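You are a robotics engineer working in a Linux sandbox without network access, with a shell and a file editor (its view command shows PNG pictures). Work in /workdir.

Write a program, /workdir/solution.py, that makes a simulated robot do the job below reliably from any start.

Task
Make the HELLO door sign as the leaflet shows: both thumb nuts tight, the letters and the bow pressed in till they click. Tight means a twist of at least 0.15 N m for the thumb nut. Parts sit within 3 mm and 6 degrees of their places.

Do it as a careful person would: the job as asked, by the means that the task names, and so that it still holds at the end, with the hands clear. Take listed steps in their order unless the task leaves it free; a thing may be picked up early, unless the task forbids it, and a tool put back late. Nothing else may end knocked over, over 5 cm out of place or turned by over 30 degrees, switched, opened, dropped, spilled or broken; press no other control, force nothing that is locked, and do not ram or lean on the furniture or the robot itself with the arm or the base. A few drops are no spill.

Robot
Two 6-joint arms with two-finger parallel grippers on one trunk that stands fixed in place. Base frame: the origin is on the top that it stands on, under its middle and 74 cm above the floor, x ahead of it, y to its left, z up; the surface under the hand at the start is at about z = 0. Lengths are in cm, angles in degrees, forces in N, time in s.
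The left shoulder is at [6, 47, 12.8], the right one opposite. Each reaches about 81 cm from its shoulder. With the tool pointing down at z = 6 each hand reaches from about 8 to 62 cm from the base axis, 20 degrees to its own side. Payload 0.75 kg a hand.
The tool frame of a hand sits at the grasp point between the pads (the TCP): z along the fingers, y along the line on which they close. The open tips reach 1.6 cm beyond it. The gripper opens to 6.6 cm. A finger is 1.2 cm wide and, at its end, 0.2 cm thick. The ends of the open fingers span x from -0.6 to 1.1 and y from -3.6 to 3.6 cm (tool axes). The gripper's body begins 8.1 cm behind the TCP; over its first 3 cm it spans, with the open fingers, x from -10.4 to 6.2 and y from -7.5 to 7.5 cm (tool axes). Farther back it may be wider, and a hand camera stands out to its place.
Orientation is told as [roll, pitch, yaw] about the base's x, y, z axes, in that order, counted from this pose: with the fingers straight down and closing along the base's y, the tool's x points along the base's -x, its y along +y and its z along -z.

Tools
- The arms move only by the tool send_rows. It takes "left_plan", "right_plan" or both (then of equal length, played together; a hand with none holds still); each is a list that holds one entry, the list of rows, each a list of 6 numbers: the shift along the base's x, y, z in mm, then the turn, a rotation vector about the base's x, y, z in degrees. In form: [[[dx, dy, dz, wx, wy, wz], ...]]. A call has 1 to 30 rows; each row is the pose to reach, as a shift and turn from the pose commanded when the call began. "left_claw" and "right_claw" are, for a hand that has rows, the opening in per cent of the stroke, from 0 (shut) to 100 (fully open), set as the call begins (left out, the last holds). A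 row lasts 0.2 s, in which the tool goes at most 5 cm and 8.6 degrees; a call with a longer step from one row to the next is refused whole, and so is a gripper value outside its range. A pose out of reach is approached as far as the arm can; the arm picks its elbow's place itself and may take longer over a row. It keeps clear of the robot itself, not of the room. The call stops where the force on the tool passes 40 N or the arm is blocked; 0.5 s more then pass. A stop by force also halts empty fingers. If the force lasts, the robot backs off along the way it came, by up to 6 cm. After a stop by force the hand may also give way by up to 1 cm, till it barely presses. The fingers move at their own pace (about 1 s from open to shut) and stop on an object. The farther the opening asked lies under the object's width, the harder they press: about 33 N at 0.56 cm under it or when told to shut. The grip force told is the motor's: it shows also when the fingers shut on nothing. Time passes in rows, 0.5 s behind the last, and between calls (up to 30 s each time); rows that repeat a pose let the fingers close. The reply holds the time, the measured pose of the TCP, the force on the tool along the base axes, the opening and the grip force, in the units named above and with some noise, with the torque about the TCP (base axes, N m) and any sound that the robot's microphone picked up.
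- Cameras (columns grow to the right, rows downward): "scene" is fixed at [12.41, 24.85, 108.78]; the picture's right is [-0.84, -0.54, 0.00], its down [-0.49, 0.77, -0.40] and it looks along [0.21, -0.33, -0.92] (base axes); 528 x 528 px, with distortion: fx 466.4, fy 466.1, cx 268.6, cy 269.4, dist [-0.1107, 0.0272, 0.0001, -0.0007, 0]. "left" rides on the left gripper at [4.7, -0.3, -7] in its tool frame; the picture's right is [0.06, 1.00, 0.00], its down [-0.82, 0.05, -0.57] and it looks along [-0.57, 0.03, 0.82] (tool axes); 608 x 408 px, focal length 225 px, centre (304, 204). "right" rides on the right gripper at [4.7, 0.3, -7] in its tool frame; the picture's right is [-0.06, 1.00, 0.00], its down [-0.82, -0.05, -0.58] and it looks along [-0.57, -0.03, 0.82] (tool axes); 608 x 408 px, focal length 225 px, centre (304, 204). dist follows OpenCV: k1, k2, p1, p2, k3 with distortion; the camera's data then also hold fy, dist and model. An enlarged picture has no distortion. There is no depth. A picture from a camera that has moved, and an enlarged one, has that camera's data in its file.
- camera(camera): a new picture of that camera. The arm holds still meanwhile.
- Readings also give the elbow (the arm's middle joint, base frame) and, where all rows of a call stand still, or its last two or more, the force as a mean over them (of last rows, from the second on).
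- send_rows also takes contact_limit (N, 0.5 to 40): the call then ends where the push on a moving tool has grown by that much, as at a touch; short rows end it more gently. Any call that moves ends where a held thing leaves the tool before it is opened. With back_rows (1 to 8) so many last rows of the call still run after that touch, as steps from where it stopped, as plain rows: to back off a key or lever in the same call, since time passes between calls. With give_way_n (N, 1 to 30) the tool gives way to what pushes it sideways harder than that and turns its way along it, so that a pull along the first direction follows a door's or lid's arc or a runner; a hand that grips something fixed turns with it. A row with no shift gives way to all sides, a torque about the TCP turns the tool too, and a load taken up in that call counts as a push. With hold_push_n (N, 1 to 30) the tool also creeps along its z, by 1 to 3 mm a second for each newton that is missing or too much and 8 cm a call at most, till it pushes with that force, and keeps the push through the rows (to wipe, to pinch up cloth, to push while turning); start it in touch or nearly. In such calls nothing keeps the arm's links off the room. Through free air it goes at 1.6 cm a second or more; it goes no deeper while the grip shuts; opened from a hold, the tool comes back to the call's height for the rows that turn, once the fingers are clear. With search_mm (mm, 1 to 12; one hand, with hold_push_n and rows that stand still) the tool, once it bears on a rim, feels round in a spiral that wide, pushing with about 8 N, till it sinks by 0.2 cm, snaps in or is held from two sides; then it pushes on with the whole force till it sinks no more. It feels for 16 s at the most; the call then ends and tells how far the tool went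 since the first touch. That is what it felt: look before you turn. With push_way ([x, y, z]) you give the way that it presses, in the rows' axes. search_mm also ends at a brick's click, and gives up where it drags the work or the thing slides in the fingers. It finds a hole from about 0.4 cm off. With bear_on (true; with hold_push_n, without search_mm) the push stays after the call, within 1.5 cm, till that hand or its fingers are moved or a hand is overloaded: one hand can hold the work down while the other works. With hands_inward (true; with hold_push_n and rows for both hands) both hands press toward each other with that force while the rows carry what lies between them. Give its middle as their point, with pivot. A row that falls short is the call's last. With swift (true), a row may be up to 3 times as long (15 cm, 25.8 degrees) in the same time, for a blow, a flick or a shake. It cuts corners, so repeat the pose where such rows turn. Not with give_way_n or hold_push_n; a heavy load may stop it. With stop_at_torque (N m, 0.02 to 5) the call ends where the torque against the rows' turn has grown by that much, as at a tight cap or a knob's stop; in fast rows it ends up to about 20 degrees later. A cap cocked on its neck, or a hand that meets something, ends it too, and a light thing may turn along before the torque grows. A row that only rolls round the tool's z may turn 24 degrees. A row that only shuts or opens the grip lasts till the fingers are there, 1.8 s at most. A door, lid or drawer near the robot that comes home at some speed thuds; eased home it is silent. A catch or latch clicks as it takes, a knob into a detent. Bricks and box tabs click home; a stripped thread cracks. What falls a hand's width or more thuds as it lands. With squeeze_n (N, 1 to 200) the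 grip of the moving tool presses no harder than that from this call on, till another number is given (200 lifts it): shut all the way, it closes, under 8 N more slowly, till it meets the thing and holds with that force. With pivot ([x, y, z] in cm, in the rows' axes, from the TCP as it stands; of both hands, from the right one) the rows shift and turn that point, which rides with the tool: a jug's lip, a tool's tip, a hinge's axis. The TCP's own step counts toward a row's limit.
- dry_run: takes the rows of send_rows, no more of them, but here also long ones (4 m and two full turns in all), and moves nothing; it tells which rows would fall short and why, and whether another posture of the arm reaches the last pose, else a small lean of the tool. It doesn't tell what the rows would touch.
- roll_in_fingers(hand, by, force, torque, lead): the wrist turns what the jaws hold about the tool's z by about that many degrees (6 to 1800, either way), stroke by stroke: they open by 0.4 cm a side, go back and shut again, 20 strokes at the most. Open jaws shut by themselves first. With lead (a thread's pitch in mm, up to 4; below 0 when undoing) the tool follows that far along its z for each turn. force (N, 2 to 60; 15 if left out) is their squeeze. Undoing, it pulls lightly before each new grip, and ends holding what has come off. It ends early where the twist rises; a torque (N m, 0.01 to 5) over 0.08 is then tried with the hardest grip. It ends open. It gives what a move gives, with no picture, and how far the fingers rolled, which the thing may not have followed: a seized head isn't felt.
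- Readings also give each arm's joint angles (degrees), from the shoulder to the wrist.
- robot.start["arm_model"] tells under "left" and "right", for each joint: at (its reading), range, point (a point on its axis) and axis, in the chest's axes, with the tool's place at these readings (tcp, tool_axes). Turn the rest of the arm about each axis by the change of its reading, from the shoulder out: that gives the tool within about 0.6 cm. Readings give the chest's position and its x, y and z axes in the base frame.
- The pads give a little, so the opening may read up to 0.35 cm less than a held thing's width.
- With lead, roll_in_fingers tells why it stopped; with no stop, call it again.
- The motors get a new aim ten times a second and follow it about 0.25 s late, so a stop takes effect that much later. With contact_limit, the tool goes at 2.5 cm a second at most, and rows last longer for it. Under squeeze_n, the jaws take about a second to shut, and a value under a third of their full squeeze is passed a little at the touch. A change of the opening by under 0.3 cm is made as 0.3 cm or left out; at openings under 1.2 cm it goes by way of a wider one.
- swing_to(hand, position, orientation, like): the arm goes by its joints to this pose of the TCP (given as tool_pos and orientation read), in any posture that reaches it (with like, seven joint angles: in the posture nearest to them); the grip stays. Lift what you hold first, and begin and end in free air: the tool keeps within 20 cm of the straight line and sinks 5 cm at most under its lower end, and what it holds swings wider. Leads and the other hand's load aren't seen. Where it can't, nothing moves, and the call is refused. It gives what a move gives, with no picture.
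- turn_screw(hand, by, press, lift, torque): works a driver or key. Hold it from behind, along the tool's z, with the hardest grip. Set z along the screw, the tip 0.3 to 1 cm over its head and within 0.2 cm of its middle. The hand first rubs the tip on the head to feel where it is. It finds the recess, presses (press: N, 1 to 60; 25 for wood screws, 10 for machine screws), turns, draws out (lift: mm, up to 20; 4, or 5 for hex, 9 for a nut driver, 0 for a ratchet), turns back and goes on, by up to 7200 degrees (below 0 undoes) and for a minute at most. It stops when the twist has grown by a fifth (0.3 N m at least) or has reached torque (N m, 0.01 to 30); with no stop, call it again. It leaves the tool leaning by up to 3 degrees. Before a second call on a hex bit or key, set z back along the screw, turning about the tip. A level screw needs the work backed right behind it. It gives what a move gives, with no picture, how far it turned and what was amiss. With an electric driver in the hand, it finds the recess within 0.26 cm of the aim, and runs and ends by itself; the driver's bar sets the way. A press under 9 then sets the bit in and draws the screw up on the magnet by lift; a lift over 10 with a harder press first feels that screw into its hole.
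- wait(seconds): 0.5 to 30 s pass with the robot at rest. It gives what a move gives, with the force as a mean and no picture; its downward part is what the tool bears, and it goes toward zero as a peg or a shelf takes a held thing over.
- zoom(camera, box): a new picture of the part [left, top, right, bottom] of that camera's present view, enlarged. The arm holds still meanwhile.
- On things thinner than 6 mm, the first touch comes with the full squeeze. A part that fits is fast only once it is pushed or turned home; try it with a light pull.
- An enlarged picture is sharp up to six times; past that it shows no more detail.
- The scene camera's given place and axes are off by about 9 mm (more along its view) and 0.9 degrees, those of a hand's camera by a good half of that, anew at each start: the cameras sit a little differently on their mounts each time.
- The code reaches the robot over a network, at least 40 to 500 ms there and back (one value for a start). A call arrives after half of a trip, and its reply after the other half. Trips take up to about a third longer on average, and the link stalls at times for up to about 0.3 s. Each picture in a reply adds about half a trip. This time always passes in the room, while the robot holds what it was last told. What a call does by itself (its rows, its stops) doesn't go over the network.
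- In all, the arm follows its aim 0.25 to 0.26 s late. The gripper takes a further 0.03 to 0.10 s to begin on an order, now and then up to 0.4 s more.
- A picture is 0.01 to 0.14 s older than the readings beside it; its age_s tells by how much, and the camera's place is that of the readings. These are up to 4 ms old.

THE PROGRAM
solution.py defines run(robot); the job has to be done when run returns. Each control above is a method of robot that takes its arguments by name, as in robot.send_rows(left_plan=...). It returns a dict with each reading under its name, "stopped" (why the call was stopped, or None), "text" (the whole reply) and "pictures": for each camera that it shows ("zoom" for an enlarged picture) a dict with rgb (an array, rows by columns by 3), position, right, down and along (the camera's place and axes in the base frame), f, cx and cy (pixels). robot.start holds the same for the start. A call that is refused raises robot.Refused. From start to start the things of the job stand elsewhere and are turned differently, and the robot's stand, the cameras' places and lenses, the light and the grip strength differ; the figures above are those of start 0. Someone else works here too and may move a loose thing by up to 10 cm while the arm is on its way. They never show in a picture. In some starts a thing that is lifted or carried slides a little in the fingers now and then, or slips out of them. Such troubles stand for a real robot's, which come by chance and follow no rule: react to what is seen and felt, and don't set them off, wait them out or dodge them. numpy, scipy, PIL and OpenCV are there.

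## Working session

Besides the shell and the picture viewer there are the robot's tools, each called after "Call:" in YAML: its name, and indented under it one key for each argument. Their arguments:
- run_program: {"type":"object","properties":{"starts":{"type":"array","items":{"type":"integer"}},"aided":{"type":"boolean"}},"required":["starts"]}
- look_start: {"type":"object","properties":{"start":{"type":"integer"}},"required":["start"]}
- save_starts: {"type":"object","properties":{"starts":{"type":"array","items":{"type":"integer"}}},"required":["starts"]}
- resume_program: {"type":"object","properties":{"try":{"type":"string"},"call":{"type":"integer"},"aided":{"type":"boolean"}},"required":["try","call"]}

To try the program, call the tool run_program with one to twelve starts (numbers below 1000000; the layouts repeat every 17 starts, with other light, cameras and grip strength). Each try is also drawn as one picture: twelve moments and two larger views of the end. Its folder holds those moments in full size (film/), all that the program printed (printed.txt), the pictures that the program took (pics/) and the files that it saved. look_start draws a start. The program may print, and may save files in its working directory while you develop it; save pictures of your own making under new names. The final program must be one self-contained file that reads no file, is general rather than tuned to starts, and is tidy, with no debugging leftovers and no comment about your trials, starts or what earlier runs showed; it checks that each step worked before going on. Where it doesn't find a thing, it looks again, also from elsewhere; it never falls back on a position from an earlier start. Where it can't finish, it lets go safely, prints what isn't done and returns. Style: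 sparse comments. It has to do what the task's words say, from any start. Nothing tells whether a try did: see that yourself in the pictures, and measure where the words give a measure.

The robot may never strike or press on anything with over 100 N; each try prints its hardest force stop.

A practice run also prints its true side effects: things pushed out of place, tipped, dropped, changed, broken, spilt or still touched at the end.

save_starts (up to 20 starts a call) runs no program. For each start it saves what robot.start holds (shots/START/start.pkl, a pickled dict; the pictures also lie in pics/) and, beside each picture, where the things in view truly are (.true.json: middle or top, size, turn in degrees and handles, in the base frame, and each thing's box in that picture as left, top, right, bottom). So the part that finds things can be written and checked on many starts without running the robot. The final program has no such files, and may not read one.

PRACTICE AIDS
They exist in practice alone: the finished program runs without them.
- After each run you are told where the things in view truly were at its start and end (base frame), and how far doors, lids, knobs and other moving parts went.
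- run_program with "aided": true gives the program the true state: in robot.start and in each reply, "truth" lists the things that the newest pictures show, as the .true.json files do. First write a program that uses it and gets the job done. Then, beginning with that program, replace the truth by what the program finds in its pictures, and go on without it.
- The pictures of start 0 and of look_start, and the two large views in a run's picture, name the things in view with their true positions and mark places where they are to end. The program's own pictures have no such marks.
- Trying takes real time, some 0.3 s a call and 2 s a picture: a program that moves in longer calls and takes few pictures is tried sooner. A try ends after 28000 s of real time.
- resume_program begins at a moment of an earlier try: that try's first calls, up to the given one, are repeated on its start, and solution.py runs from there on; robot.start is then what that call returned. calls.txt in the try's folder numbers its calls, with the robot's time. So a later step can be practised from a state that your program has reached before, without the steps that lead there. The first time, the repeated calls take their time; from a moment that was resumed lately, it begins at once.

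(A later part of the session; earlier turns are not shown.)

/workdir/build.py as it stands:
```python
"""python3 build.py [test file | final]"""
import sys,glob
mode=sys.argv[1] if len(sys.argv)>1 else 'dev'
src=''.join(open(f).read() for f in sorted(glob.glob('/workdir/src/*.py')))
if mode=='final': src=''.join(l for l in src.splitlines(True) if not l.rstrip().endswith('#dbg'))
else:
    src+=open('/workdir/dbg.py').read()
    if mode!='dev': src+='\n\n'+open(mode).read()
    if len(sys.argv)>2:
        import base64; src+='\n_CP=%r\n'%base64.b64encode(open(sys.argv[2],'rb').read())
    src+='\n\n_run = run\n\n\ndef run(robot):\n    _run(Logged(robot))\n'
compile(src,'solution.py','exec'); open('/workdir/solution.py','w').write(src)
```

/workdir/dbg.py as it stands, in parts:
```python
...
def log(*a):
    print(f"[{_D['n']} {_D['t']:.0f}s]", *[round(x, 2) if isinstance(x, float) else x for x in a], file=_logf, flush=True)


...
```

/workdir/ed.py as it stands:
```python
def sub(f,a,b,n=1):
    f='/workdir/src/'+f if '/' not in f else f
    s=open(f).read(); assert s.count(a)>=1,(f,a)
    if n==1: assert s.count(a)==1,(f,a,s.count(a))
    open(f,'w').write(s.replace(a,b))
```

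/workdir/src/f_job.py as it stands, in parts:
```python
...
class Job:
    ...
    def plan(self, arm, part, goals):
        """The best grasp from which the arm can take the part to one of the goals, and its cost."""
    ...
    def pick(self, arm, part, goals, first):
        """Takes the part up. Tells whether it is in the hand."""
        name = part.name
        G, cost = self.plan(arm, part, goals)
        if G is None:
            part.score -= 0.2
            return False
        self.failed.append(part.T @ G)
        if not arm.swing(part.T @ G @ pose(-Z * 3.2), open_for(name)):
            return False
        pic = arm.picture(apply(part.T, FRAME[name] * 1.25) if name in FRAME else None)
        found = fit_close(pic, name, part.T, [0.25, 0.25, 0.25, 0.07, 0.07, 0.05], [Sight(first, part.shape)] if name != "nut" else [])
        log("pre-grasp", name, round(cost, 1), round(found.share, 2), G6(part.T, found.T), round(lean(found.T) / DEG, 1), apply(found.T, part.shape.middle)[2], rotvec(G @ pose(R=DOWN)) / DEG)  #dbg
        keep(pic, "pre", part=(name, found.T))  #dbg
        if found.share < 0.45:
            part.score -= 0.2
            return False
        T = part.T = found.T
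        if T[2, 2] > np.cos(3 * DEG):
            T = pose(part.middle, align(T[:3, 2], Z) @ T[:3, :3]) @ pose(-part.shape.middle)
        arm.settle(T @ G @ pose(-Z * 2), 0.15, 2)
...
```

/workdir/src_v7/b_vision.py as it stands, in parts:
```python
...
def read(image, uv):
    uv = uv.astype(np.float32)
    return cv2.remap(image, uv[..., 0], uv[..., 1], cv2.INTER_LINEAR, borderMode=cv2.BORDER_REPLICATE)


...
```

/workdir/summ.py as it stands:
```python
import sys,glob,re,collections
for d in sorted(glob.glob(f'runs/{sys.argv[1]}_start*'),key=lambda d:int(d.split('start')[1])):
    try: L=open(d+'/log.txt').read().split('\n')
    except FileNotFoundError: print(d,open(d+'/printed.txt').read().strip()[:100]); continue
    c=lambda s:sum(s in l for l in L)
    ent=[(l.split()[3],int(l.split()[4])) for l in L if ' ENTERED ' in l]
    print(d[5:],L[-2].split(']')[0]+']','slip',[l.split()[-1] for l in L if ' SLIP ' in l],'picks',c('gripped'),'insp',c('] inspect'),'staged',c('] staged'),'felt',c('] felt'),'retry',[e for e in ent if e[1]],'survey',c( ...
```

Call:
run_program:
  starts: [75,85,86,88,89,90,91,92,93,94,95,96]

```text
start 75: the program ran to its end; ended at 1079 s after 587 calls; force stops 0; side effects: none; picture: runs/046_start75/film.png
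truly, at the start (base frame, cm): sign plank middle [50.5, 28.2, 1.5], turned -91.0 degrees; leaf spray middle [36.5, 18.0, 1.7], turned 77.0 degrees; thumb nut middle [40.7, -40.1, 2.0], turned 176.0 degrees; thumb nut middle [19.2, -33.4, 1.1], turned -118.0 degrees; h-shaped letter middle [30.2, -46.2, 1.8], turned 97.0 degrees; e-shaped letter middle [37.5, -32.5, 1.8], turned -98.0 degrees; l-shaped letter middle [30.8, -30.3, 1.8], turned -48.0 degrees; l-shaped letter middle [54.1, -46.6, 1.8], turned 121.0 degrees; o-shaped letter middle [35.6, -39.3, 1.8], turned 85.0 degrees; yellow bow middle [19.9, 17.0, 1.6], turned 59.0 degrees
truly, at the end (base frame, cm): sign plank middle [35.1, -9.0, 2.7], turned -90.0 degrees; leaf spray middle [45.6, -9.0, 2.9], turned -90.0 degrees; thumb nut middle [35.2, -22.2, 4.4], turned 23.0 degrees; thumb nut middle [35.0, 4.0, 4.4], turned -94.0 degrees; h-shaped letter middle [35.1, -0.6, 3.7], turned 90.0 degrees; e-shaped letter middle [35.1, -4.8, 3.7], turned -91.0 degrees; l-shaped letter middle [35.1, -13.2, 3.7], turned -90.0 degrees; l-shaped letter middle [35.1, -9.0, 3.7], turned -90.0 degrees; o-shaped letter middle [35.1, -17.4, 3.7], turned -92.0 degrees; yellow bow middle [44.4, -8.9, 4.2], turned -93.0 degrees
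The sign is made.

start 85: the program ran to its end; ended at 1272 s after 585 calls; force stops 0; side effects: none; picture: runs/046_start85/film.png
truly, at the start (base frame, cm): sign plank middle [50.5, 20.5, 1.5], turned -90.0 degrees; leaf spray middle [37.3, 24.5, 1.7], turned -52.0 degrees; thumb nut middle [40.2, -47.6, 2.0], turned 76.0 degrees; thumb nut middle [20.9, -35.0, 2.0], turned 80.0 degrees; h-shaped letter middle [55.4, -34.4, 1.8], turned 94.0 degrees; e-shaped letter middle [46.3, -49.0, 1.8], turned -136.0 degrees; l-shaped letter middle [59.0, -41.6, 0.9], turned -36.0 degrees; l-shaped letter middle [28.0, -45.6, 1.8], turned 47.0 degrees; o-shaped letter middle [50.2, -42.2, 1.8], turned 53.0 degrees; yellow bow middle [18.3, 12.4, 1.7], turned -173.0 degrees
truly, at the end (base frame, cm): sign plank middle [35.1, -9.1, 2.7], turned -88.0 degrees; leaf spray middle [45.6, -8.6, 2.9], turned 92.0 degrees; thumb nut middle [35.7, -22.1, 4.4], turned -19.0 degrees; thumb nut middle [34.6, 4.1, 4.4], turned 99.0 degrees; h-shaped letter middle [34.8, -0.7, 3.7], turned 91.0 degrees; e-shaped letter middle [35.0, -4.9, 3.7], turned -88.0 degrees; l-shaped letter middle [35.3, -13.3, 3.7], turned -88.0 degrees; l-shaped letter middle [35.1, -9.1, 3.7], turned -87.0 degrees; o-shaped letter middle [35.4, -17.5, 3.7], turned -88.0 degrees; yellow bow middle [44.4, -8.6, 4.2], turned -89.0 degrees
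The sign is made.

start 86: the program ran to its end; ended at 1179 s after 565 calls; force stops 0; side effects: none; picture: runs/046_start86/film.png
truly, at the start (base frame, cm): sign plank middle [50.5, 20.5, 1.5], turned -90.0 degrees; leaf spray middle [39.5, 21.0, 1.7], turned -86.0 degrees; thumb nut middle [28.2, -49.5, 2.0], turned 70.0 degrees; thumb nut middle [53.3, -35.9, 2.0], turned 112.0 degrees; h-shaped letter middle [51.4, -30.5, 1.8], turned 100.0 degrees; e-shaped letter middle [52.8, -46.5, 1.8], turned 135.0 degrees; l-shaped letter middle [43.9, -34.1, 1.8], turned -113.0 degrees; l-shaped letter middle [25.6, -33.1, 1.8], turned 68.0 degrees; o-shaped letter middle [49.1, -55.6, 1.6], turned 78.0 degrees; yellow bow middle [31.8, 16.2, 2.2], turned 89.0 degrees; door round middle [38.4, -9.0, 2.5], turned -90.0 degrees; sign board middle [38.0, -9.0, 1.4], turned -90.0 degrees; door sign leaflet middle [68.9, -2.0, 13.3], turned -87.0 degrees
truly, at the end (base frame, cm): sign plank middle [35.2, -9.0, 2.7], turned -91.0 degrees; leaf spray middle [45.7, -9.2, 2.9], turned 88.0 degrees; thumb nut middle [35.5, 4.2, 4.4], turned 95.0 degrees; thumb nut middle [34.9, -22.0, 4.4], turned 6.0 degrees; h-shaped letter middle [35.4, -0.6, 3.7], turned 89.0 degrees; e-shaped letter middle [35.3, -4.8, 3.7], turned -92.0 degrees; l-shaped letter middle [35.2, -9.0, 3.7], turned -91.0 degrees; l-shaped letter middle [35.1, -13.2, 3.7], turned -91.0 degrees; o-shaped letter middle [35.0, -17.4, 3.7], turned -92.0 degrees; yellow bow middle [44.5, -9.2, 4.2], turned -91.0 degrees
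The sign is made.

start 88: the program ran to its end; ended at 1146 s after 581 calls; force stops 0; side effects: none; picture: runs/046_start88/film.png
truly, at the start (base frame, cm): sign plank middle [50.5, 20.5, 1.5], turned -90.0 degrees; leaf spray middle [37.9, 25.5, 1.7], turned 80.0 degrees; thumb nut middle [26.0, -44.8, 2.0], turned -132.0 degrees; thumb nut middle [46.6, -54.3, 2.0], turned -168.0 degrees; h-shaped letter middle [56.2, -35.4, 1.6], turned -76.0 degrees; e-shaped letter middle [34.6, -34.1, 1.8], turned -116.0 degrees; l-shaped letter middle [36.2, -54.0, 1.8], turned -28.0 degrees; l-shaped letter middle [45.4, -44.1, 1.8], turned 90.0 degrees; o-shaped letter middle [25.8, -28.8, 1.8], turned 104.0 degrees; yellow bow middle [23.1, 13.0, 2.2], turned -28.0 degrees; door round middle [38.4, -9.0, 2.5], turned -90.0 degrees
truly, at the end (base frame, cm): sign plank middle [35.4, -8.6, 2.7], turned -89.0 degrees; leaf spray middle [45.8, -8.5, 2.9], turned -88.0 degrees; thumb nut middle [35.6, -21.8, 4.4], turned 133.0 degrees; thumb nut middle [35.1, 4.4, 4.4], turned 160.0 degrees; h-shaped letter middle [35.3, -0.2, 3.7], turned 90.0 degrees; e-shaped letter middle [35.3, -4.4, 3.7], turned -89.0 degrees; l-shaped letter middle [35.5, -12.8, 3.7], turned -89.0 degrees; l-shaped letter middle [35.4, -8.6, 3.7], turned -89.0 degrees; o-shaped letter middle [35.6, -17.0, 3.7], turned -89.0 degrees; yellow bow middle [44.6, -8.5, 4.2], turned -89.0 degrees
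The sign is made.

start 89: the program ran to its end; ended at 987 s after 532 calls; force stops 0; side effects: none; picture: runs/046_start89/film.png
truly, at the start (base frame, cm): sign plank middle [49.3, 21.6, 1.5], turned 93.0 degrees; leaf spray middle [36.0, 12.9, 1.7], turned -51.0 degrees; thumb nut middle [52.4, -35.5, 2.0], turned 153.0 degrees; thumb nut middle [35.2, -35.5, 2.0], turned -178.0 degrees; h-shaped letter middle [35.9, -55.6, 1.8], turned -42.0 degrees; e-shaped letter middle [23.4, -36.3, 1.8], turned 179.0 degrees; l-shaped letter middle [40.6, -38.9, 1.8], turned -154.0 degrees; l-shaped letter middle [53.8, -55.3, 1.8], turned 169.0 degrees; o-shaped letter middle [27.9, -55.4, 1.8], turned 6.0 degrees; yellow bow middle [19.8, 11.9, 2.5], turned 178.0 degrees; door round middle [38.4, -14.0, 2.5], turned -90.0 degrees; sign board middle [38.0, -14.0, 1.4], turned -90.0 degrees
truly, at the end (base frame, cm): sign plank middle [35.2, -14.1, 2.7], turned -88.0 degrees; leaf spray middle [45.6, -13.8, 2.9], turned -88.0 degrees; thumb nut middle [35.6, -27.3, 4.4], turned 61.0 degrees; thumb nut middle [34.7, -1.1, 4.4], turned 5.0 degrees; h-shaped letter middle [34.9, -5.7, 3.7], turned 92.0 degrees; e-shaped letter middle [35.0, -9.9, 3.7], turned -88.0 degrees; l-shaped letter middle [35.2, -14.1, 3.7], turned -88.0 degrees; l-shaped letter middle [35.3, -18.3, 3.7], turned -88.0 degrees; o-shaped letter middle [35.5, -22.5, 3.7], turned -88.0 degrees; yellow bow middle [44.4, -13.8, 4.2], turned -88.0 degrees; door round middle [38.0, -14.1, 2.5], turned -88.0 degrees; sign board middle [38.0, -14.0, 1.4], turned -90.0 degrees
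The sign is made.

start 90: the program ran to its end; ended at 1152 s after 584 calls; force stops 0; side effects: none; picture: runs/046_start90/film.png
truly, at the start (base frame, cm): sign plank middle [50.5, 20.5, 1.5], turned -90.0 degrees; leaf spray middle [39.4, 25.6, 1.7], turned -86.0 degrees; thumb nut middle [56.8, -39.4, 1.1], turned -167.0 degrees; thumb nut middle [48.4, -46.0, 2.0], turned -66.0 degrees; h-shaped letter middle [51.0, -35.8, 1.8], turned 49.0 degrees; e-shaped letter middle [37.0, -42.6, 1.8], turned -153.0 degrees; l-shaped letter middle [25.7, -48.6, 1.8], turned -58.0 degrees; l-shaped letter middle [20.3, -30.2, 1.8], turned 94.0 degrees; o-shaped letter middle [22.2, -38.6, 1.8], turned -20.0 degrees; yellow bow middle [24.7, 14.9, 2.6], turned 73.0 degrees; door round middle [38.4, -9.0, 2.5], turned -90.0 degrees; sign board middle [38.0, -9.0, 1.4], turned -90.0 degrees; door sign leaflet middle [68.4, -15.0, 13.3], turned -88.0 degrees
truly, at the end (base frame, cm): sign plank middle [35.9, -9.3, 2.7], turned -88.0 degrees; leaf spray middle [46.3, -8.9, 2.9], turned -88.0 degrees; thumb nut middle [35.4, 3.8, 4.4], turned 132.0 degrees; thumb nut middle [36.2, -22.3, 4.4], turned -161.0 degrees; h-shaped letter middle [35.6, -0.9, 3.7], turned 92.0 degrees; e-shaped letter middle [35.8, -5.1, 3.7], turned -88.0 degrees; l-shaped letter middle [35.9, -9.3, 3.7], turned -89.0 degrees; l-shaped letter middle [36.0, -13.5, 3.7], turned -89.0 degrees; o-shaped letter middle [36.2, -17.7, 3.7], turned 91.0 degrees; yellow bow middle [45.1, -9.0, 4.2], turned -88.0 degrees
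The sign is made.

start 91: the program ran to its end; ended at 1201 s after 596 calls; force stops 0; side effects: none; picture: runs/046_start91/film.png
truly, at the start (base frame, cm): sign plank middle [56.5, 28.3, 1.3], turned -94.0 degrees; leaf spray middle [41.9, 17.4, 1.7], turned 91.0 degrees; thumb nut middle [25.6, -46.7, 2.0], turned -98.0 degrees; thumb nut middle [47.6, -52.4, 2.0], turned -175.0 degrees; h-shaped letter middle [18.2, -31.3, 1.3], turned -125.0 degrees; e-shaped letter middle [56.3, -28.6, 1.6], turned 30.0 degrees; l-shaped letter middle [47.0, -31.1, 1.8], turned 56.0 degrees; l-shaped letter middle [40.1, -51.2, 1.8], turned 72.0 degrees; o-shaped letter middle [50.1, -41.4, 1.8], turned 58.0 degrees; yellow bow middle [20.5, 13.6, 1.6], turned 52.0 degrees; door round middle [38.4, -9.0, 2.5], turned -90.0 degrees; sign board middle [38.0, -9.0, 1.4], turned -90.0 degrees
truly, at the end (base frame, cm): sign plank middle [35.9, -9.5, 2.7], turned -87.0 degrees; leaf spray middle [46.4, -8.9, 2.9], turned -87.0 degrees; thumb nut middle [36.6, -22.6, 4.4], turned -174.0 degrees; thumb nut middle [35.2, 3.6, 4.4], turned -152.0 degrees; h-shaped letter middle [35.5, -1.1, 3.7], turned 93.0 degrees; e-shaped letter middle [35.7, -5.3, 3.7], turned -87.0 degrees; l-shaped letter middle [36.1, -13.7, 3.7], turned -87.0 degrees; l-shaped letter middle [35.9, -9.5, 3.7], turned -87.0 degrees; o-shaped letter middle [36.3, -17.9, 3.7], turned -88.0 degrees; yellow bow middle [45.2, -9.0, 4.2], turned -87.0 degrees
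The sign is made.

start 92: the program ran to its end; ended at 1142 s after 592 calls; force stops 0; side effects: none; picture: runs/046_start92/film.png
truly, at the start (base frame, cm): sign plank middle [50.5, 28.2, 1.5], turned -91.0 degrees; leaf spray middle [36.5, 18.0, 1.7], turned 77.0 degrees; thumb nut middle [40.7, -40.1, 2.0], turned 176.0 degrees; thumb nut middle [19.2, -33.4, 1.1], turned -118.0 degrees; h-shaped letter middle [30.2, -46.2, 1.8], turned 97.0 degrees; e-shaped letter middle [37.5, -32.5, 1.8], turned -98.0 degrees; l-shaped letter middle [30.8, -30.3, 1.8], turned -48.0 degrees; l-shaped letter middle [54.1, -46.6, 1.8], turned 121.0 degrees; o-shaped letter middle [35.6, -39.3, 1.8], turned 85.0 degrees; yellow bow middle [19.9, 17.0, 1.6], turned 59.0 degrees; door round middle [38.4, -9.0, 2.5], turned -90.0 degrees; sign board middle [38.0, -9.0, 1.4], turned -90.0 degrees; door sign leaflet middle [67.8, -12.1, 13.3], turned -90.0 degrees
truly, at the end (base frame, cm): sign plank middle [35.5, -9.4, 2.7], turned -89.0 degrees; leaf spray middle [46.0, -9.3, 2.9], turned 90.0 degrees; thumb nut middle [35.5, -22.5, 4.4], turned 90.0 degrees; thumb nut middle [35.3, 3.7, 4.4], turned -110.0 degrees; h-shaped letter middle [35.4, -1.0, 3.7], turned -90.0 degrees; e-shaped letter middle [35.4, -5.2, 3.7], turned -89.0 degrees; l-shaped letter middle [35.5, -9.4, 3.7], turned -89.0 degrees; l-shaped letter middle [35.5, -13.6, 3.7], turned -90.0 degrees; o-shaped letter middle [35.6, -17.8, 3.7], turned -90.0 degrees; yellow bow middle [44.7, -9.3, 4.2], turned -90.0 degrees
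The sign is made.

start 93: the program ran to its end; ended at 1119 s after 578 calls; force stops 0; side effects: none; picture: runs/046_start93/film.png
truly, at the start (base frame, cm): sign plank middle [55.2, 29.2, 1.5], turned 75.0 degrees; leaf spray middle [38.6, 21.1, 1.7], turned -86.0 degrees; thumb nut middle [41.3, -53.4, 2.0], turned 92.0 degrees; thumb nut middle [31.6, -41.6, 2.0], turned 149.0 degrees; h-shaped letter middle [53.4, -48.1, 1.8], turned -12.0 degrees; e-shaped letter middle [34.8, -49.9, 1.8], turned -64.0 degrees; l-shaped letter middle [21.0, -29.2, 1.8], turned -166.0 degrees; l-shaped letter middle [49.9, -38.5, 1.8], turned -179.0 degrees; o-shaped letter middle [23.4, -41.6, 1.8], turned 150.0 degrees; yellow bow middle [19.4, 17.3, 2.5], turned -12.0 degrees; door round middle [38.4, -9.0, 2.5], turned -90.0 degrees; sign board middle [38.0, -9.0, 1.4], turned -90.0 degrees
truly, at the end (base frame, cm): sign plank middle [35.6, -9.6, 2.7], turned -86.0 degrees; leaf spray middle [46.1, -8.8, 2.9], turned -86.0 degrees; thumb nut middle [34.7, 3.5, 4.4], turned 53.0 degrees; thumb nut middle [36.5, -22.6, 4.4], turned 62.0 degrees; h-shaped letter middle [35.1, -1.2, 3.7], turned -86.0 degrees; e-shaped letter middle [35.4, -5.4, 3.7], turned -86.0 degrees; l-shaped letter middle [35.9, -13.7, 3.7], turned -86.0 degrees; l-shaped letter middle [35.6, -9.6, 3.7], turned -86.0 degrees; o-shaped letter middle [36.2, -17.9, 3.7], turned -86.0 degrees; yellow bow middle [44.8, -8.9, 4.2], turned -86.0 degrees
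The sign is made.

start 94: the program ran to its end; ended at 1226 s after 625 calls; force stops 0; side effects: none; picture: runs/046_start94/film.png
truly, at the start (base frame, cm): sign plank middle [51.2, 26.6, 1.5], turned 75.0 degrees; leaf spray middle [39.5, 21.0, 1.7], turned -86.0 degrees; thumb nut middle [43.4, -34.4, 2.0], turned 19.0 degrees; thumb nut middle [36.2, -30.3, 2.0], turned -33.0 degrees; h-shaped letter middle [40.9, -40.0, 1.8], turned 18.0 degrees; e-shaped letter middle [20.4, -35.1, 1.8], turned -149.0 degrees; l-shaped letter middle [29.9, -31.9, 1.8], turned 31.0 degrees; l-shaped letter middle [41.9, -27.9, 1.8], turned -98.0 degrees; o-shaped letter middle [37.6, -47.8, 1.8], turned 165.0 degrees; yellow bow middle [23.2, 21.8, 2.2], turned 78.0 degrees; door round middle [38.4, -9.0, 2.5], turned -90.0 degrees; sign board middle [38.0, -9.0, 1.4], turned -90.0 degrees; door sign leaflet middle [68.2, -15.9, 13.3], turned -91.0 degrees
truly, at the end (base frame, cm): sign plank middle [35.7, -9.6, 2.7], turned -87.0 degrees; leaf spray middle [46.1, -8.9, 2.9], turned 93.0 degrees; thumb nut middle [34.9, 3.5, 4.4], turned 6.0 degrees; thumb nut middle [36.4, -22.7, 4.4], turned -124.0 degrees; h-shaped letter middle [35.2, -1.2, 3.7], turned -87.0 degrees; e-shaped letter middle [35.4, -5.4, 3.7], turned -87.0 degrees; l-shaped letter middle [35.7, -9.6, 3.7], turned -87.0 degrees; l-shaped letter middle [35.9, -13.8, 3.7], turned -87.0 degrees; o-shaped letter middle [36.2, -18.0, 3.7], turned -87.0 degrees; yellow bow middle [44.9, -9.0, 4.2], turned -87.0 degrees
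The sign is made.

start 95: the program ran to its end; ended at 1180 s after 619 calls; force stops 0; side effects: none; picture: runs/046_start95/film.png
truly, at the start (base frame, cm): sign plank middle [50.5, 20.5, 1.5], turned -90.0 degrees; leaf spray middle [39.5, 21.0, 1.7], turned -86.0 degrees; thumb nut middle [43.9, -29.4, 2.0], turned -34.0 degrees; thumb nut middle [36.3, -47.9, 2.0], turned -142.0 degrees; h-shaped letter middle [22.4, -29.1, 1.8], turned -23.0 degrees; e-shaped letter middle [42.1, -51.2, 1.8], turned -19.0 degrees; l-shaped letter middle [19.2, -37.3, 1.4], turned 105.0 degrees; l-shaped letter middle [26.3, -45.8, 1.8], turned 122.0 degrees; o-shaped letter middle [57.2, -34.1, 1.4], turned -72.0 degrees; yellow bow middle [26.0, 13.3, 2.6], turned 104.0 degrees; door round middle [38.4, -9.0, 2.5], turned -90.0 degrees; sign board middle [38.0, -9.0, 1.4], turned -90.0 degrees
truly, at the end (base frame, cm): sign plank middle [35.4, -9.1, 2.7], turned -87.0 degrees; leaf spray middle [45.8, -8.5, 2.9], turned 93.0 degrees; thumb nut middle [34.7, 4.0, 4.4], turned 1.0 degrees; thumb nut middle [36.0, -22.2, 4.4], turned 133.0 degrees; h-shaped letter middle [35.0, -0.7, 3.7], turned -87.0 degrees; e-shaped letter middle [35.2, -4.9, 3.7], turned -87.0 degrees; l-shaped letter middle [35.4, -9.1, 3.7], turned -87.0 degrees; l-shaped letter middle [35.6, -13.3, 3.7], turned -87.0 degrees; o-shaped letter middle [35.8, -17.5, 3.7], turned 94.0 degrees; yellow bow middle [44.6, -8.6, 4.2], turned -87.0 degrees
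The sign is made.

start 96: the program ran to its end; ended at 1149 s after 586 calls; force stops 0; side effects: none; picture: runs/046_start96/film.png
truly, at the start (base frame, cm): sign plank middle [50.5, 20.5, 1.5], turned -90.0 degrees; leaf spray middle [39.5, 21.0, 1.7], turned -86.0 degrees; thumb nut middle [36.0, -51.5, 2.0], turned -86.0 degrees; thumb nut middle [40.1, -56.3, 1.1], turned 117.0 degrees; h-shaped letter middle [26.2, -42.8, 1.8], turned 35.0 degrees; e-shaped letter middle [47.0, -57.2, 1.3], turned -174.0 degrees; l-shaped letter middle [54.6, -32.1, 1.8], turned 164.0 degrees; l-shaped letter middle [17.9, -28.3, 1.0], turned 109.0 degrees; o-shaped letter middle [54.0, -45.3, 1.8], turned 5.0 degrees; yellow bow middle [18.0, 17.7, 1.7], turned 3.0 degrees
truly, at the end (base frame, cm): sign plank middle [35.5, -8.9, 2.7], turned -90.0 degrees; leaf spray middle [46.1, -9.0, 2.9], turned -90.0 degrees; thumb nut middle [35.4, -21.9, 4.4], turned 173.0 degrees; thumb nut middle [35.6, 4.3, 4.4], turned 143.0 degrees; h-shaped letter middle [35.6, -0.5, 3.7], turned 90.0 degrees; e-shaped letter middle [35.6, -4.7, 3.7], turned -90.0 degrees; l-shaped letter middle [35.5, -13.1, 3.7], turned -91.0 degrees; l-shaped letter middle [35.5, -8.9, 3.7], turned -90.0 degrees; o-shaped letter middle [35.5, -17.3, 3.7], turned -90.0 degrees; yellow bow middle [44.8, -8.9, 4.2], turned -93.0 degrees
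The sign is made.
```

```bash
cd /workdir && python3 summ.py 046 | cut -c1-230; grep -h CAUGHT runs/046_*/log.txt | cut -c1-150
```

```text
046_start75 [585 1073s] slip ['nut'] picks 14 insp 14 staged 4 felt 0 retry [] survey 1 reach 0 fstop 0 thud 0 | The sign is made.
046_start85 [583 1265s] slip [] picks 13 insp 13 staged 3 felt 2 retry [('H', 1)] survey 1 reach 0 fstop 0 thud 0 | The sign is made.
046_start86 [563 1172s] slip [] picks 14 insp 14 staged 4 felt 3 retry [] survey 1 reach 0 fstop 0 thud 0 | The sign is made.
046_start88 [579 1140s] slip [] picks 14 insp 14 staged 4 felt 1 retry [] survey 1 reach 0 fstop 0 thud 0 | The sign is made.
046_start89 [531 982s] slip [] picks 12 insp 14 staged 2 felt 1 retry [] survey 1 reach 0 fstop 0 thud 0 | The sign is made.
046_start90 [583 1147s] slip ['L'] picks 13 insp 13 staged 3 felt 3 retry [] survey 1 reach 0 fstop 0 thud 0 | The sign is made.
046_start91 [595 1196s] slip ['L'] picks 15 insp 15 staged 5 felt 3 retry [] survey 1 reach 0 fstop 0 thud 0 | The sign is made.
046_start92 [590 1136s] slip [] picks 14 insp 16 staged 4 felt 0 retry [('nut', 1)] survey 1 reach 0 fstop 0 thud 0 | The sign is made.
046_start93 [577 1115s] slip [] picks 14 insp 14 staged 4 felt 3 retry [] survey 1 reach 0 fstop 0 thud 0 | The sign is made.
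046_start94 [624 1221s] slip ['bow'] picks 15 insp 15 staged 4 felt 2 retry [('nut', 1)] survey 1 reach 0 fstop 0 thud 0 | The sign is made.
046_start95 [617 1174s] slip [] picks 14 insp 16 staged 4 felt 4 retry [] survey 1 reach 0 fstop 0 thud 0 | The sign is made.
046_start96 [585 1144s] slip [] picks 14 insp 15 staged 4 felt 3 retry [] survey 1 reach 0 fstop 0 thud 0 | The sign is made.
[215 434s] CAUGHT? 1.06 0.95 [ 0.11 -0.01  0.16  0.82  0.2  -0.03] [ 2.4 -2.8 -0.2]
[231 462s] CAUGHT? 1.03 0.93 [ 0.1   0.    0.17  0.69 -0.01 -0.01] [-3.6  4.1 -2.8]
```

```bash
cd /workdir && for s in 90 91; do grep -B5 -A9 "SLIP L" runs/046_start$s/log.txt | cut -c1-170; echo; done; python3 - <<'EOF'
import glob,re
import numpy as np
last=[];snaps=[]
for f in sorted(glob.glob('runs/04[156]_start*/log.txt')):
    L=open(f).read().split('\n')
    if 'made' not in open(f[:-7]+'printed.txt').read(): continue
    tw=[];cur=[]
    for l in L:
        w=l.split()
        if len(w)>3 and w[2]=='twist': cur.append(float(w[3]))
        if 'stroke True' in l: tw.append(max(cur)); cur=[]
    last+=tw
    heard=re.findall(r'heard: (\w+)',' '.join(L))
    snaps.append((heard.count('snap'),tuple(sorted(set(heard)-{'snap'})),len(tw)))
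print(len(last),np.percentile(last,[0,10,50,90,100]))
import collections; print(collections.Counter(snaps))
EOF
```

```text
[405 813s] felt [-11.4  -7.7  -3.6]
[405 813s] PECK L 0.54 [34.72 -8.78] [-11.4  -7.7  -3.6]
[405 813s] ENTERED L 0 [-0.3   0.39 -0.1  -0.29  1.12 -0.39]
[405 813s] down [-0.3   0.39 -0.1  -0.29  1.12 -0.39] [-11.4  -7.7  -3.6]
[408 816s] seated? L 0.92 373 [-0.16  0.46  0.08 -0.94  0.95 -1.01]
[408 816s] SLIP L
[412 822s] round 0.96 532 [-0.1   0.4  -0.05 -0.09  0.03 -0.33] [0.02 0.01 0.01 0.05 0.09 0.06]
[413 822s] seated? L 0.95 350 [-0.04  0.06  0.14  1.34  0.28 -0.52]
[414 822s] seated? L 0.94 350 [-0.02  0.06  0.13  1.45 -0.45 -0.5 ]
[418 830s] pressed 14 [-1.37 -1.32 11.67] [34.81 -8.56  6.2 ]
[420 833s] pressed 22 [ 1.85  2.73 20.18] [34.78 -8.56  6.14]
[421 834s]   <send_rows> heard: snap
[421 834s] SNAPPED True [ 0.03  0.02 -0.    0.25 -0.36 -0.25]
[424 837s] seated? L 0.93 383 [-0.08  0.02  0.04  0.28  0.59 -0.33]
[424 837s] checkpoint step6

[429 889s] felt [6.1 6.5 1.6]
[429 889s] PECK L 0.45 [ 35.59 -16.04] [6.1 6.5 1.6]
[429 889s] ENTERED L 0 [ 0.14  0.3  -0.01  0.8   0.93  0.07]
[429 889s] down [ 0.14  0.3  -0.01  0.8   0.93  0.07] [6.1 6.5 1.6]
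[432 893s] seated? L 0.93 370 [ 0.31  0.48  0.15  0.34  0.24 -0.08]
[432 893s] SLIP L
[436 898s] round 0.97 481 [ 0.34  0.48 -0.    0.06 -0.05  0.08] [0.02 0.01 0.01 0.06 0.1  0.07]
[437 898s] seated? L 0.95 378 [-0.01  0.04  0.13  0.94 -0.69 -0.12]
[438 898s] seated? L 0.96 377 [-0.01  0.03  0.14  0.81 -0.71 -0.13]
[442 907s] pressed 14 [ 3.78  4.09 15.06] [ 35.77 -15.98   6.13]
[444 910s]   <send_rows> heard: snap
[444 910s] pressed 22 [ 2.91  3.14 23.28] [ 35.76 -15.99   6.03]
[445 911s] SNAPPED True [-0.11 -0.03  0.14  0.39 -0.39  0.22]
[448 915s] seated? L 0.91 385 [-0.04 -0.03  0.02 -0.31 -0.92 -0.27]
[448 915s] checkpoint step7

68 [0.26 0.28 0.31 0.36 0.4 ]
Counter({(6, (), 2): 34})
```

```bash
cd /workdir && rm -rf src_v8 && cp -r src src_v8 && python3 build.py final && cp solution.py good_046.py && python3 - <<'EOF'
import ast,re,collections
src=open('solution.py').read(); tree=ast.parse(src)
print(len(src.splitlines()),'lines; longest',max(map(len,src.splitlines())), 'over 130:',sum(len(l)>130 for l in src.splitlines()))
names=collections.Counter(re.findall(r'[A-Za-z_]\w*',src))
for n in ast.walk(tree):
    if isinstance(n,(ast.FunctionDef,ast.ClassDef)) and names[n.name]<2: print('unused def',n.name)
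    if isinstance(n,ast.FunctionDef):
        st={x.id for x in ast.walk(n) if isinstance(x,ast.Name) and isinstance(x.ctx,ast.Store)}|{a.arg for a in n.args.args}
        ld={x.id for x in ast.walk(n) if isinstance(x,ast.Name) and isinstance(x.ctx,ast.Load)}
        u=st-ld-{'_','self'}
        if u: print('unused local',n.name,u)
for n in tree.body:
    if isinstance(n,ast.Assign):
        for x in ast.walk(n):
            if isinstance(x,ast.Name) and isinstance(x.ctx,ast.Store) and names[x.id]<2: print('unused const',x.id)
    if isinstance(n,(ast.Import,ast.ImportFrom)):
        for a in n.names:
            if names[a.asname or a.name]<2: print('unused import',a.name)
attrs=collections.Counter(x.attr for x in ast.walk(tree) if isinstance(x,ast.Attribute) and isinstance(x.ctx,ast.Load))
print('attrs never read',{x.attr for x in ast.walk(tree) if isinstance(x,ast.Attribute) and isinstance(x.ctx,ast.Store)}-set(attrs))
import builtins
defined={x.id for x in ast.walk(tree) if isinstance(x,ast.Name) and isinstance(x.ctx,ast.Store)}|{x.name for x in ast.walk(tree) if isinstance(x,(ast.FunctionDef,ast.ClassDef,ast.ExceptHandler))}|{x.arg for x in ast.walk(tree) if isinstance(x,ast.arg)}|{a.asname or a.name for x in ast.walk(tree) if isinstance(x,(ast.Import,ast.ImportFrom)) for a in x.names}|set(dir(builtins))
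print('undefined',{x.id for x in ast.walk(tree) if isinstance(x,ast.Name)}-defined)
EOF
grep -n "open(\|truth\|dbg\|print(" solution.py; sed -n 1,175p solution.py
```

```text
1929 lines; longest 135 over 130: 10
unused local pick {'cost'}
attrs never read set()
undefined set()
1926:        print("The sign is made.")
1928:        print(f"Stopped: {trouble}. Not fitted:", ", ".join(name for name, *_ in job.steps()[len(job.placed):]))
"""Builds the HELLO door sign: plank, thumb nuts, letters, leaf spray, bow.

Lengths are in cm, angles in radians unless named otherwise. Poses are 4 x 4 matrices.
"""
import copy
import re

import cv2
import numpy as np
from scipy.spatial.transform import Rotation

DEG = np.pi / 180
X, Y, Z = np.eye(3)


# ---------------------------------------------------------------- poses

def pose(t=(0, 0, 0), R=None):
    T = np.eye(4)
    T[:3, 3] = t
    if R is not None:
        T[:3, :3] = R
    return T


def rot(v):
    return cv2.Rodrigues(np.asarray(v, float))[0]


def rotvec(R):
    return Rotation.from_matrix(R[:3, :3]).as_rotvec()


def turn(v):
    return pose(R=rot(v))


def inv(T):
    return pose(-T[:3, :3].T @ T[:3, 3], T[:3, :3].T)


def apply(T, P):
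    return np.asarray(P, float) @ T[:3, :3].T + T[:3, 3]


def step(v):
    return pose(v[:3], rot(v[3:]))


def gap(A, B):
    """B as seen from A: shift and rotation vector."""
    D = inv(A) @ B
    return np.r_[D[:3, 3], rotvec(D)]


def norm(v):
    return float(np.linalg.norm(v))


def unit(v):
    return np.asarray(v, float) / norm(v)


def align(a, b):
    """The least rotation that takes direction a to b."""
    axis = np.cross(a, b)
    return rot(axis / max(norm(axis), 1e-9) * np.arctan2(norm(axis), np.dot(a, b)))


def heading(T):
    return np.arctan2(T[1, 0] - T[0, 1], T[0, 0] + T[1, 1])


def flat(x, y, z, yaw):
    return pose((x, y, z), rot(Z * yaw))


def lean(T):
    return np.arccos(np.clip(abs(T[2, 2]), 0, 1))


# ---------------------------------------------------------------- pictures and outline fitting

class Picture:
    def __init__(self, data):
        self.rgb = np.asarray(data["rgb"], np.float32)
        self.size = np.array(self.rgb.shape[1::-1])
        self.f = float(data["f"])
        self.centre = np.array([data["cx"], data["cy"]], float) - 0.5
        self.lens = np.array([[self.f, 0, self.centre[0]], [0, self.f, self.centre[1]], [0, 0, 1]])
        self.dist = np.array(data.get("dist", np.zeros(5)), float)
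        if self.dist.any():
            self.rgb = cv2.undistort(self.rgb, self.lens, self.dist)
        axes = np.array([data["right"], data["down"], data["along"]], float).T
        self.given = pose(data["position"], Rotation.from_matrix(axes).as_matrix())
        self.pose = self.given
        self.smooth = cv2.GaussianBlur(self.rgb, (0, 0), 0.7)
        self.hidden = np.zeros(self.rgb.shape[:2], np.uint8)

    def pixel(self, Q):
        return self.f * Q[..., :2] / np.maximum(Q[..., 2:], 0.3) + self.centre

    def project(self, P):
        return self.pixel(apply(inv(self.pose), P))

    def ray(self, uv):
        return unit(self.pose[:3, :3] @ np.r_[(np.asarray(uv) - self.centre) / self.f, 1])

    def on_level(self, uv, z):
        d, p = self.ray(uv), self.pose[:3, 3]
        return p + d * (z - p[2]) / d[2]

    def box_round(self, P):
        """The zoom box that holds these points, in the camera's raw picture."""
        Q = apply(inv(self.pose), P)
        uv = cv2.projectPoints(Q, np.zeros(3), np.zeros(3), self.lens, self.dist)[0][:, 0]
        half = self.size / 2 * np.clip((np.ptp(uv, axis=0) / self.size).max(), 1 / 6, 1)
        middle = np.clip((uv.min(0) + uv.max(0)) / 2, half, self.size - half)
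        return [int(v) for v in np.r_[middle - half, middle + half]]

    def plan(self, at, half, cell):
        """What a camera in the same place would see of this square when looking straight down."""
        view = copy.copy(self)
        view.size = (2 * np.ones(2) * half / cell).astype(int)
        view.pose, view.f = pose(self.pose[:3, 3], np.diag([1.0, -1, -1])), (self.pose[2, 3] - at[2]) / cell
        view.centre = np.zeros(2)
        view.centre = view.size / 2 - view.project(at)
        ij = np.dstack(np.meshgrid(*map(np.arange, view.size)))
        uv = self.project(apply(view.pose, np.dstack([(ij - view.centre) / view.f, np.ones(ij.shape[:2])])))
        blur = 0.4 * cell * self.f / norm(self.pose[:3, 3] - at)
        view.rgb = view.smooth = read(cv2.GaussianBlur(self.rgb, (0, 0), max(blur, 0.7)), uv)
        view.hidden = (~self.sees(uv, self.hidden, 1)).astype(np.uint8)
        return view

    def sees(self, uv, mask, margin=4):
        ok = np.all((uv > margin) & (uv < self.size - 1 - margin), axis=-1)
        ij = np.clip(uv, 0, self.size - 1).round().astype(int)
        return ok & (mask[ij[..., 1], ij[..., 0]] == 0)


def read(image, uv):
    uv = uv.astype(np.float32)
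    return cv2.remap(image, uv[..., 0], uv[..., 1], cv2.INTER_LINEAR, borderMode=cv2.BORDER_REPLICATE)


class Shape:
    """Flat faces (each a list of rings) whose outline shows as a step in the tint given (None: in any)."""

    def __init__(self, faces, tint, sheets=(), lines=None, weight=1.0):
        self.tint, self.weight = tint and np.array(tint, np.float32), weight
        self.faces = [[np.asarray(r, float) for r in f] for f in list(faces) + list(sheets)]
        self.two_sided = np.arange(len(self.faces)) >= len(faces)
        self.lines = None if lines is None else np.asarray(lines, float)
        rings = [r for f in self.faces for r in f]
        self.a = np.concatenate(rings)
        self.b = np.concatenate([np.roll(r, -1, 0) for r in rings])
        self.owner = np.concatenate([[i] * sum(map(len, f)) for i, f in enumerate(self.faces)])
        self.normal = np.array([np.cross(f[0], np.roll(f[0], -1, 0)).sum(0) for f in self.faces])
        self.anchor = np.array([f[0].mean(0) for f in self.faces])
        middles = np.round((self.a + self.b) * 500)
        self.edge_id = np.unique(middles, axis=0, return_inverse=True)[1].ravel()
        self.middle = (self.a.min(0) + self.a.max(0)) / 2

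    def facing(self, T):
        eye = inv(T)[:3, 3]
        return self.two_sided | (((eye - self.anchor) * self.normal).sum(1) > 0)

    def draw(self, mask, pic, T):
        T = inv(pic.pose) @ T
        for face, front in zip(self.faces, self.facing(T)):
            if front:
                rings = [np.clip(pic.pixel(apply(T, r)), -8000, 8000) for r in face]
                cv2.fillPoly(mask, [(r * 8).astype(np.int32) for r in rings], 1, shift=3)
        return mask
```

```bash
cd /workdir && cat src/c_shapes.py; grep -n "#" solution.py | cut -c1-170
```

```text
# ---------------------------------------------------------------- the parts (x reads along the sign, y up the sign)

PINK, BROWN, WHITE = (0.6, -1.2, 0.6), (0.8, -1.3, 0.3), (-0.3, 0.1, 0.6)
GREEN, YELLOW, DARK = (-1.1, 0.9, 0.0), (0.45, 0.35, -0.8), (-0.3, -0.3, -0.1)
WOOD = (0.3, 0.0, -0.7)


def level_ring(ring, z):
    return np.c_[ring, np.full(len(ring), z)]


def walls(lower, upper):
    return [[[lower[i - 1], lower[i], upper[i], upper[i - 1]]] for i in range(len(lower))]


def prism(ring, z0, z1, holes=()):
    """Faces of an upright prism; ring and holes run anticlockwise."""
    rings = [np.array(ring, float)] + [np.array(h, float)[::-1] for h in holes]
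    faces = [[level_ring(r, z1) for r in rings], [level_ring(r[::-1], z0) for r in rings]]
    for r in rings:
        faces += walls(level_ring(r, z0), level_ring(r, z1))
    return faces


def lathe(profile, sides, at=(0, 0)):
    """Faces of a turned body, from (radius, z) pairs going up."""
    rings = [level_ring(circle(r, sides) + at, z) for r, z in profile]
    faces = [[rings[-1]], [rings[0][::-1]]]
    for lower, upper in zip(rings, rings[1:]):
        faces += walls(lower, upper)
    return faces


def circle(radius, sides):
    a = np.arange(sides) * 2 * np.pi / sides
    return radius * np.c_[np.cos(a), np.sin(a)]


def box(w, h, cut=0.0):
    w, h = w / 2, h / 2
    half = [(w - cut, -h), (w, cut - h), (w, h - cut), (w - cut, h)] if cut else [(w, -h), (w, h)]
    return np.r_[half, -np.array(half)]


def grown(ring, by):
    ring = np.array(ring, float)
    d = np.roll(ring, -1, 0) - ring
    n = d[:, ::-1] * (1, -1) / np.linalg.norm(d, axis=1)[:, None]
    before = np.roll(n, 1, 0)
    return ring + by * (n + before) / (1 + (n * before).sum(1))[:, None]


def strip(a, b):
    return [[[a[i], a[i + 1], b[i + 1], b[i]]] for i in range(len(a) - 1)]


def mirrored(sheets, axis):
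    return sheets + [[np.array(f[0]) * (1 - 2 * axis)] for f in sheets]


BOARD_TOP, ROUND_TOP, ROUND_RADIUS = 0.9, 2.1, 15.4
STUD_X, STUD_Y, STUD_TOP, PEG_Y, PEG_TOP = 13.1, -2.0, 2.1, 8.5, 1.8
PLANK_TOP, POCKET_DEPTH, LETTER_PITCH, LETTER_TOP = 1.2, 0.44, 4.2, 1.7
NUT_TOP, HUB_TOP, BOW_TOP, BOW_SEAT = 2.2, 1.55, 3.72, 0.22

H_HALF = np.array([(-1.8, -2.2), (-0.75, -2.2), (-0.75, -0.525), (0.75, -0.525), (0.75, -2.2), (1.8, -2.2)])
E_HALF = np.array([(-1.8, -2.2), (1.8, -2.2), (1.8, -1.3), (-0.75, -1.3), (-0.75, -0.45), (1.3, -0.45)])
GLYPHS = {"H": np.r_[H_HALF, -H_HALF],
          "E": np.r_[E_HALF, E_HALF[::-1] * (1, -1)],
          "L": np.array([(-1.8, -2.2), (1.8, -2.2), (1.8, -1.15), (-0.75, -1.15), (-0.75, 2.2), (-1.8, 2.2)]),
          "O": box(3.6, 4.4, 0.9)}


def letter_shape(name):
    return Shape(prism(GLYPHS[name], 0, LETTER_TOP, [box(1.5, 2.3, 0.3)] if name == "O" else []), PINK)


PLANK_SIDE = np.c_[np.linspace(-14.8, 14.8, 9), np.full(9, -2.9)]
SLAB = Shape(prism(np.r_[PLANK_SIDE, -PLANK_SIDE], 0, PLANK_TOP), BROWN)


def plank_shape():
    ring = np.r_[PLANK_SIDE, -PLANK_SIDE]
    pockets = [(grown(GLYPHS[name], 0.06) + ((i - 2) * LETTER_PITCH, 0))[::-1] for i, name in enumerate("HELLO")]
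    faces = [[level_ring(r, PLANK_TOP) for r in [ring] + pockets]]
    faces += walls(level_ring(ring, 0), level_ring(ring, PLANK_TOP))
    for r in pockets:
        faces += walls(level_ring(r, PLANK_TOP - POCKET_DEPTH), level_ring(r, PLANK_TOP))
    return Shape(faces, BROWN)


def leaf_shape():
    half = np.array([(0, 0), (0.156, 0.213), (0.447, 0.329), (0.747, 0.246), (1, 0)])
    blade = np.r_[half, half[-2:0:-1] * (1, -1)]
    leaves = [[np.c_[3 * blade @ rot(Z * angle)[:2, :2].T + (x, 0), 0.5 + 0.12 * blade[:, 0]]]
              for x, angle in ((6.42, 0), (5.63, 0.741), (3.81, 0.941), (1.87, 1.1))]
    stem = [[level_ring(box(14, 0.3), 0.5)]]
    sheets = stem + mirrored(leaves[:1] + mirrored(leaves[1:], Y), X)
    return Shape(prism(box(2.55, 2.55), 0, HUB_TOP, [box(1.47, 1.47)]), GREEN, sheets)


def bow_shape():
    """The origin is at the tip of the pin."""
    rings = [level_ring(box(1.69 - inset, 1.9 - inset, 0.28), z)
             for inset, z in ((0.32, 1.92), (0, 2.13), (0, 3.51), (0.32, BOW_TOP))]
    knot = [[rings[-1]], [rings[0][::-1]]] + sum((walls(a, b) for a, b in zip(rings, rings[1:])), [])
    x = np.array([0.6, 2.53, 3.57, 4.23, 4.6, 4.37, 3.62, 2.57, 0.6])
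    z = np.array([2.81, 3.6, 3.84, 3.6, 2.99, 2.19, 1.87, 2.12, 2.93])
    loop = strip(np.c_[x, -0.515 - 0.1835 * x, z], np.c_[x, 0.442 + 0.379 * x, z])
    inner = [(0.1, -0.8, 2.6), (0.46, -2, 2.24), (0.9, -3.2, 2.4), (1.38, -4.49, 2.44)]
    outer = [(0.83, -0.6, 2.61), (1.69, -1.7, 2.25), (2.52, -2.7, 2.35), (3.37, -3.74, 2.45)]
    tail = strip(inner[:3], outer[:3]) + [[inner[2:] + [(2.36, -3.56, 2.31)] + outer[:1:-1]]]
    return Shape(knot, YELLOW, mirrored(loop + tail, X))


def nut_shape():
    return Shape(lathe([(0.9, 0), (1.28, 0.33), (1.28, 1.76), (0.89, NUT_TOP)], 16), YELLOW)


def knurl_shapes():
    """The nut from close by: its outline, and those of its cone and its top."""
    star = circle(1, 48) * np.tile([1, 0.95], 24)[:, None]
    foot, neck, top = (level_ring(star * r, z) for r, z in ((1.3, 0.35), (1.3, 1.76), (0.9, NUT_TOP)))
    cone = [[top]] + walls(neck, top)
    return [Shape(faces, None) for faces in (cone + walls(foot, neck), cone, [[top]])]


def round_shapes():
    grooves = [[(side * (np.sqrt(ROUND_RADIUS ** 2 - y * y) - 0.7), y, 0) for side in (-1, 1)]
               for y in (11.5, 7, 2.5, -6.5, -11)]
    stud = [(0.26, 0), (0.26, STUD_TOP - 0.12), (0.17, STUD_TOP)]
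    return (Shape([[level_ring(circle(ROUND_RADIUS, 96), 0)]], WHITE, lines=grooves),
            Shape(lathe(stud, 12, (-STUD_X, STUD_Y)) + lathe(stud, 12, (STUD_X, STUD_Y)), DARK),
            Shape(prism(box(1.35, 1.35) + (0, PEG_Y), 0, PEG_TOP), WOOD))


BLADE = np.array([(-2.3, 0.607, -4.4), (-0.128, 0, 1.6), (0.858, 0, 1.6), (0.858, 0.174, 1.6), (1.81, 2.435, -3.3),
                  (1.77, 9, -3.45), (-2.3, 9, -4.4)])
KNUCKLE = np.array([(-2.3, 0.6, -4.4), (3.08, 0.45, -5.22), (3.08, 9, -5.22), (-2.3, 9, -4.4)])
PALM = np.array([(-2.3, -9, -4.4), (-2.3, 9, -4.4), (-2.3, 9, -8), (-2.3, -9, -8)])


def finger_shape(opening, whole=False):
    sheets = mirrored([[ring + Y * opening / 2] for ring in ([BLADE, KNUCKLE] if whole else [BLADE])], Y)
    return Shape([], DARK, sheets + ([[PALM]] if whole else []))


DISC, STUDS, PEG = round_shapes()
SHAPES = {"plank": plank_shape(), "nut": nut_shape(), "leaf": leaf_shape(), "bow": bow_shape(),
          **{name: letter_shape(name) for name in GLYPHS}}
CLOSE = {"plank": [SHAPES["plank"]], "nut": knurl_shapes(), "bow": [SHAPES["bow"]],
         **{name: [SHAPES[name], Shape(SHAPES[name].faces[:1], None, weight=0.5)] for name in ("leaf", *GLYPHS)}}
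BOARD = Shape(prism(box(94, 37) + (0, 0.5), -9, BOARD_TOP - ROUND_TOP - 0.3), WOOD)
NUT_WAIST = Shape(lathe([(1.28, 0.33), (1.28, 1.76)], 16), None)
STUD_END = Shape(lathe([(0.25, PLANK_TOP), (0.25, STUD_TOP - 0.1), (0.17, STUD_TOP)], 12), None)
PEG_END = Shape([[level_ring(box(1.35, 1.35) + (0, PEG_Y), PEG_TOP)]], None)
PEG_CLOSE = {"leaf": [PEG, PEG_END], "bow": [PEG_END, Shape([[level_ring(box(0.56, 0.56) + (0, PEG_Y), PEG_TOP)]], None)]}
16:# ---------------------------------------------------------------- poses
82:# ---------------------------------------------------------------- pictures and outline fitting
367:# ---------------------------------------------------------------- the parts (x reads along the sign, y up the sign)
526:# ---------------------------------------------------------------- the arms
529:STIFFNESS = np.array([90.0, 90, 140, 35, 55, 10])  # N m per rad
559:        # the last joint is counted clockwise, as a nut is tightened
569:        # the joints' friction bands, the weights (N) of hand and elbow that make them sag, and what sag is left
894:# ---------------------------------------------------------------- finding things
925:# half length, turns to try, and ways to lie (tilt about x and y), in degrees
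932:USUAL_HEIGHT = 0.8  # of a part's middle over the ground
1104:# ---------------------------------------------------------------- choosing a grasp
1107:# width between the fingers, places along the part, height of the fingertips over its origin
1110:# a letter may also be taken by its sides, this far up, though only to lay it down again
1112:# how high over its seat the part enters, how true it has to be there, its half length,
1113:# and how far aside (from the camera, down the sign) and how high it is held to see the seat
1117:# how high over its seat a part may stand once it is let go there
1121:# where the fingertips press: along the part, how far apart, how high
1124:# where a part is laid between two grasps: how far along and up the round, in how many turns, and how it lies
1127:NUT_ROCKING = pose(X) @ turn(Y * 22 * DEG) @ pose(-X)  # let go so, on the rim of its base, a nut still falls upright
1128:# an overturned part: where the pads take it, and how far from upright (degrees) it may be let go, the best first
1214:# ---------------------------------------------------------------- the job
1217:NUT_CORE = HOLDS["nut"][0] - 0.35  # fingers that shut further than this have slid off the nut's middle
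1257:    # ---- getting about
1296:    # ---- the round
1412:    # ---- the loose parts
1525:    # ---- fetching
1672:    # ---- fitting
1810:                # the wrist's axis runs along the pads' edge; for the last degrees their middle holds better
```

```bash
cd /workdir && python3 - <<'EOF'
from ed import sub
f='src/f_job.py'
sub(f,'''        G, cost = self.plan(arm, part, goals)
        if G is None:''','''        G = self.plan(arm, part, goals)[0]
        if G is None:''')
sub(f,'log("pre-grasp", name, round(cost, 1), ','log("pre-grasp", name, ')
EOF
python3 build.py dev
```

```text
(no output)
```

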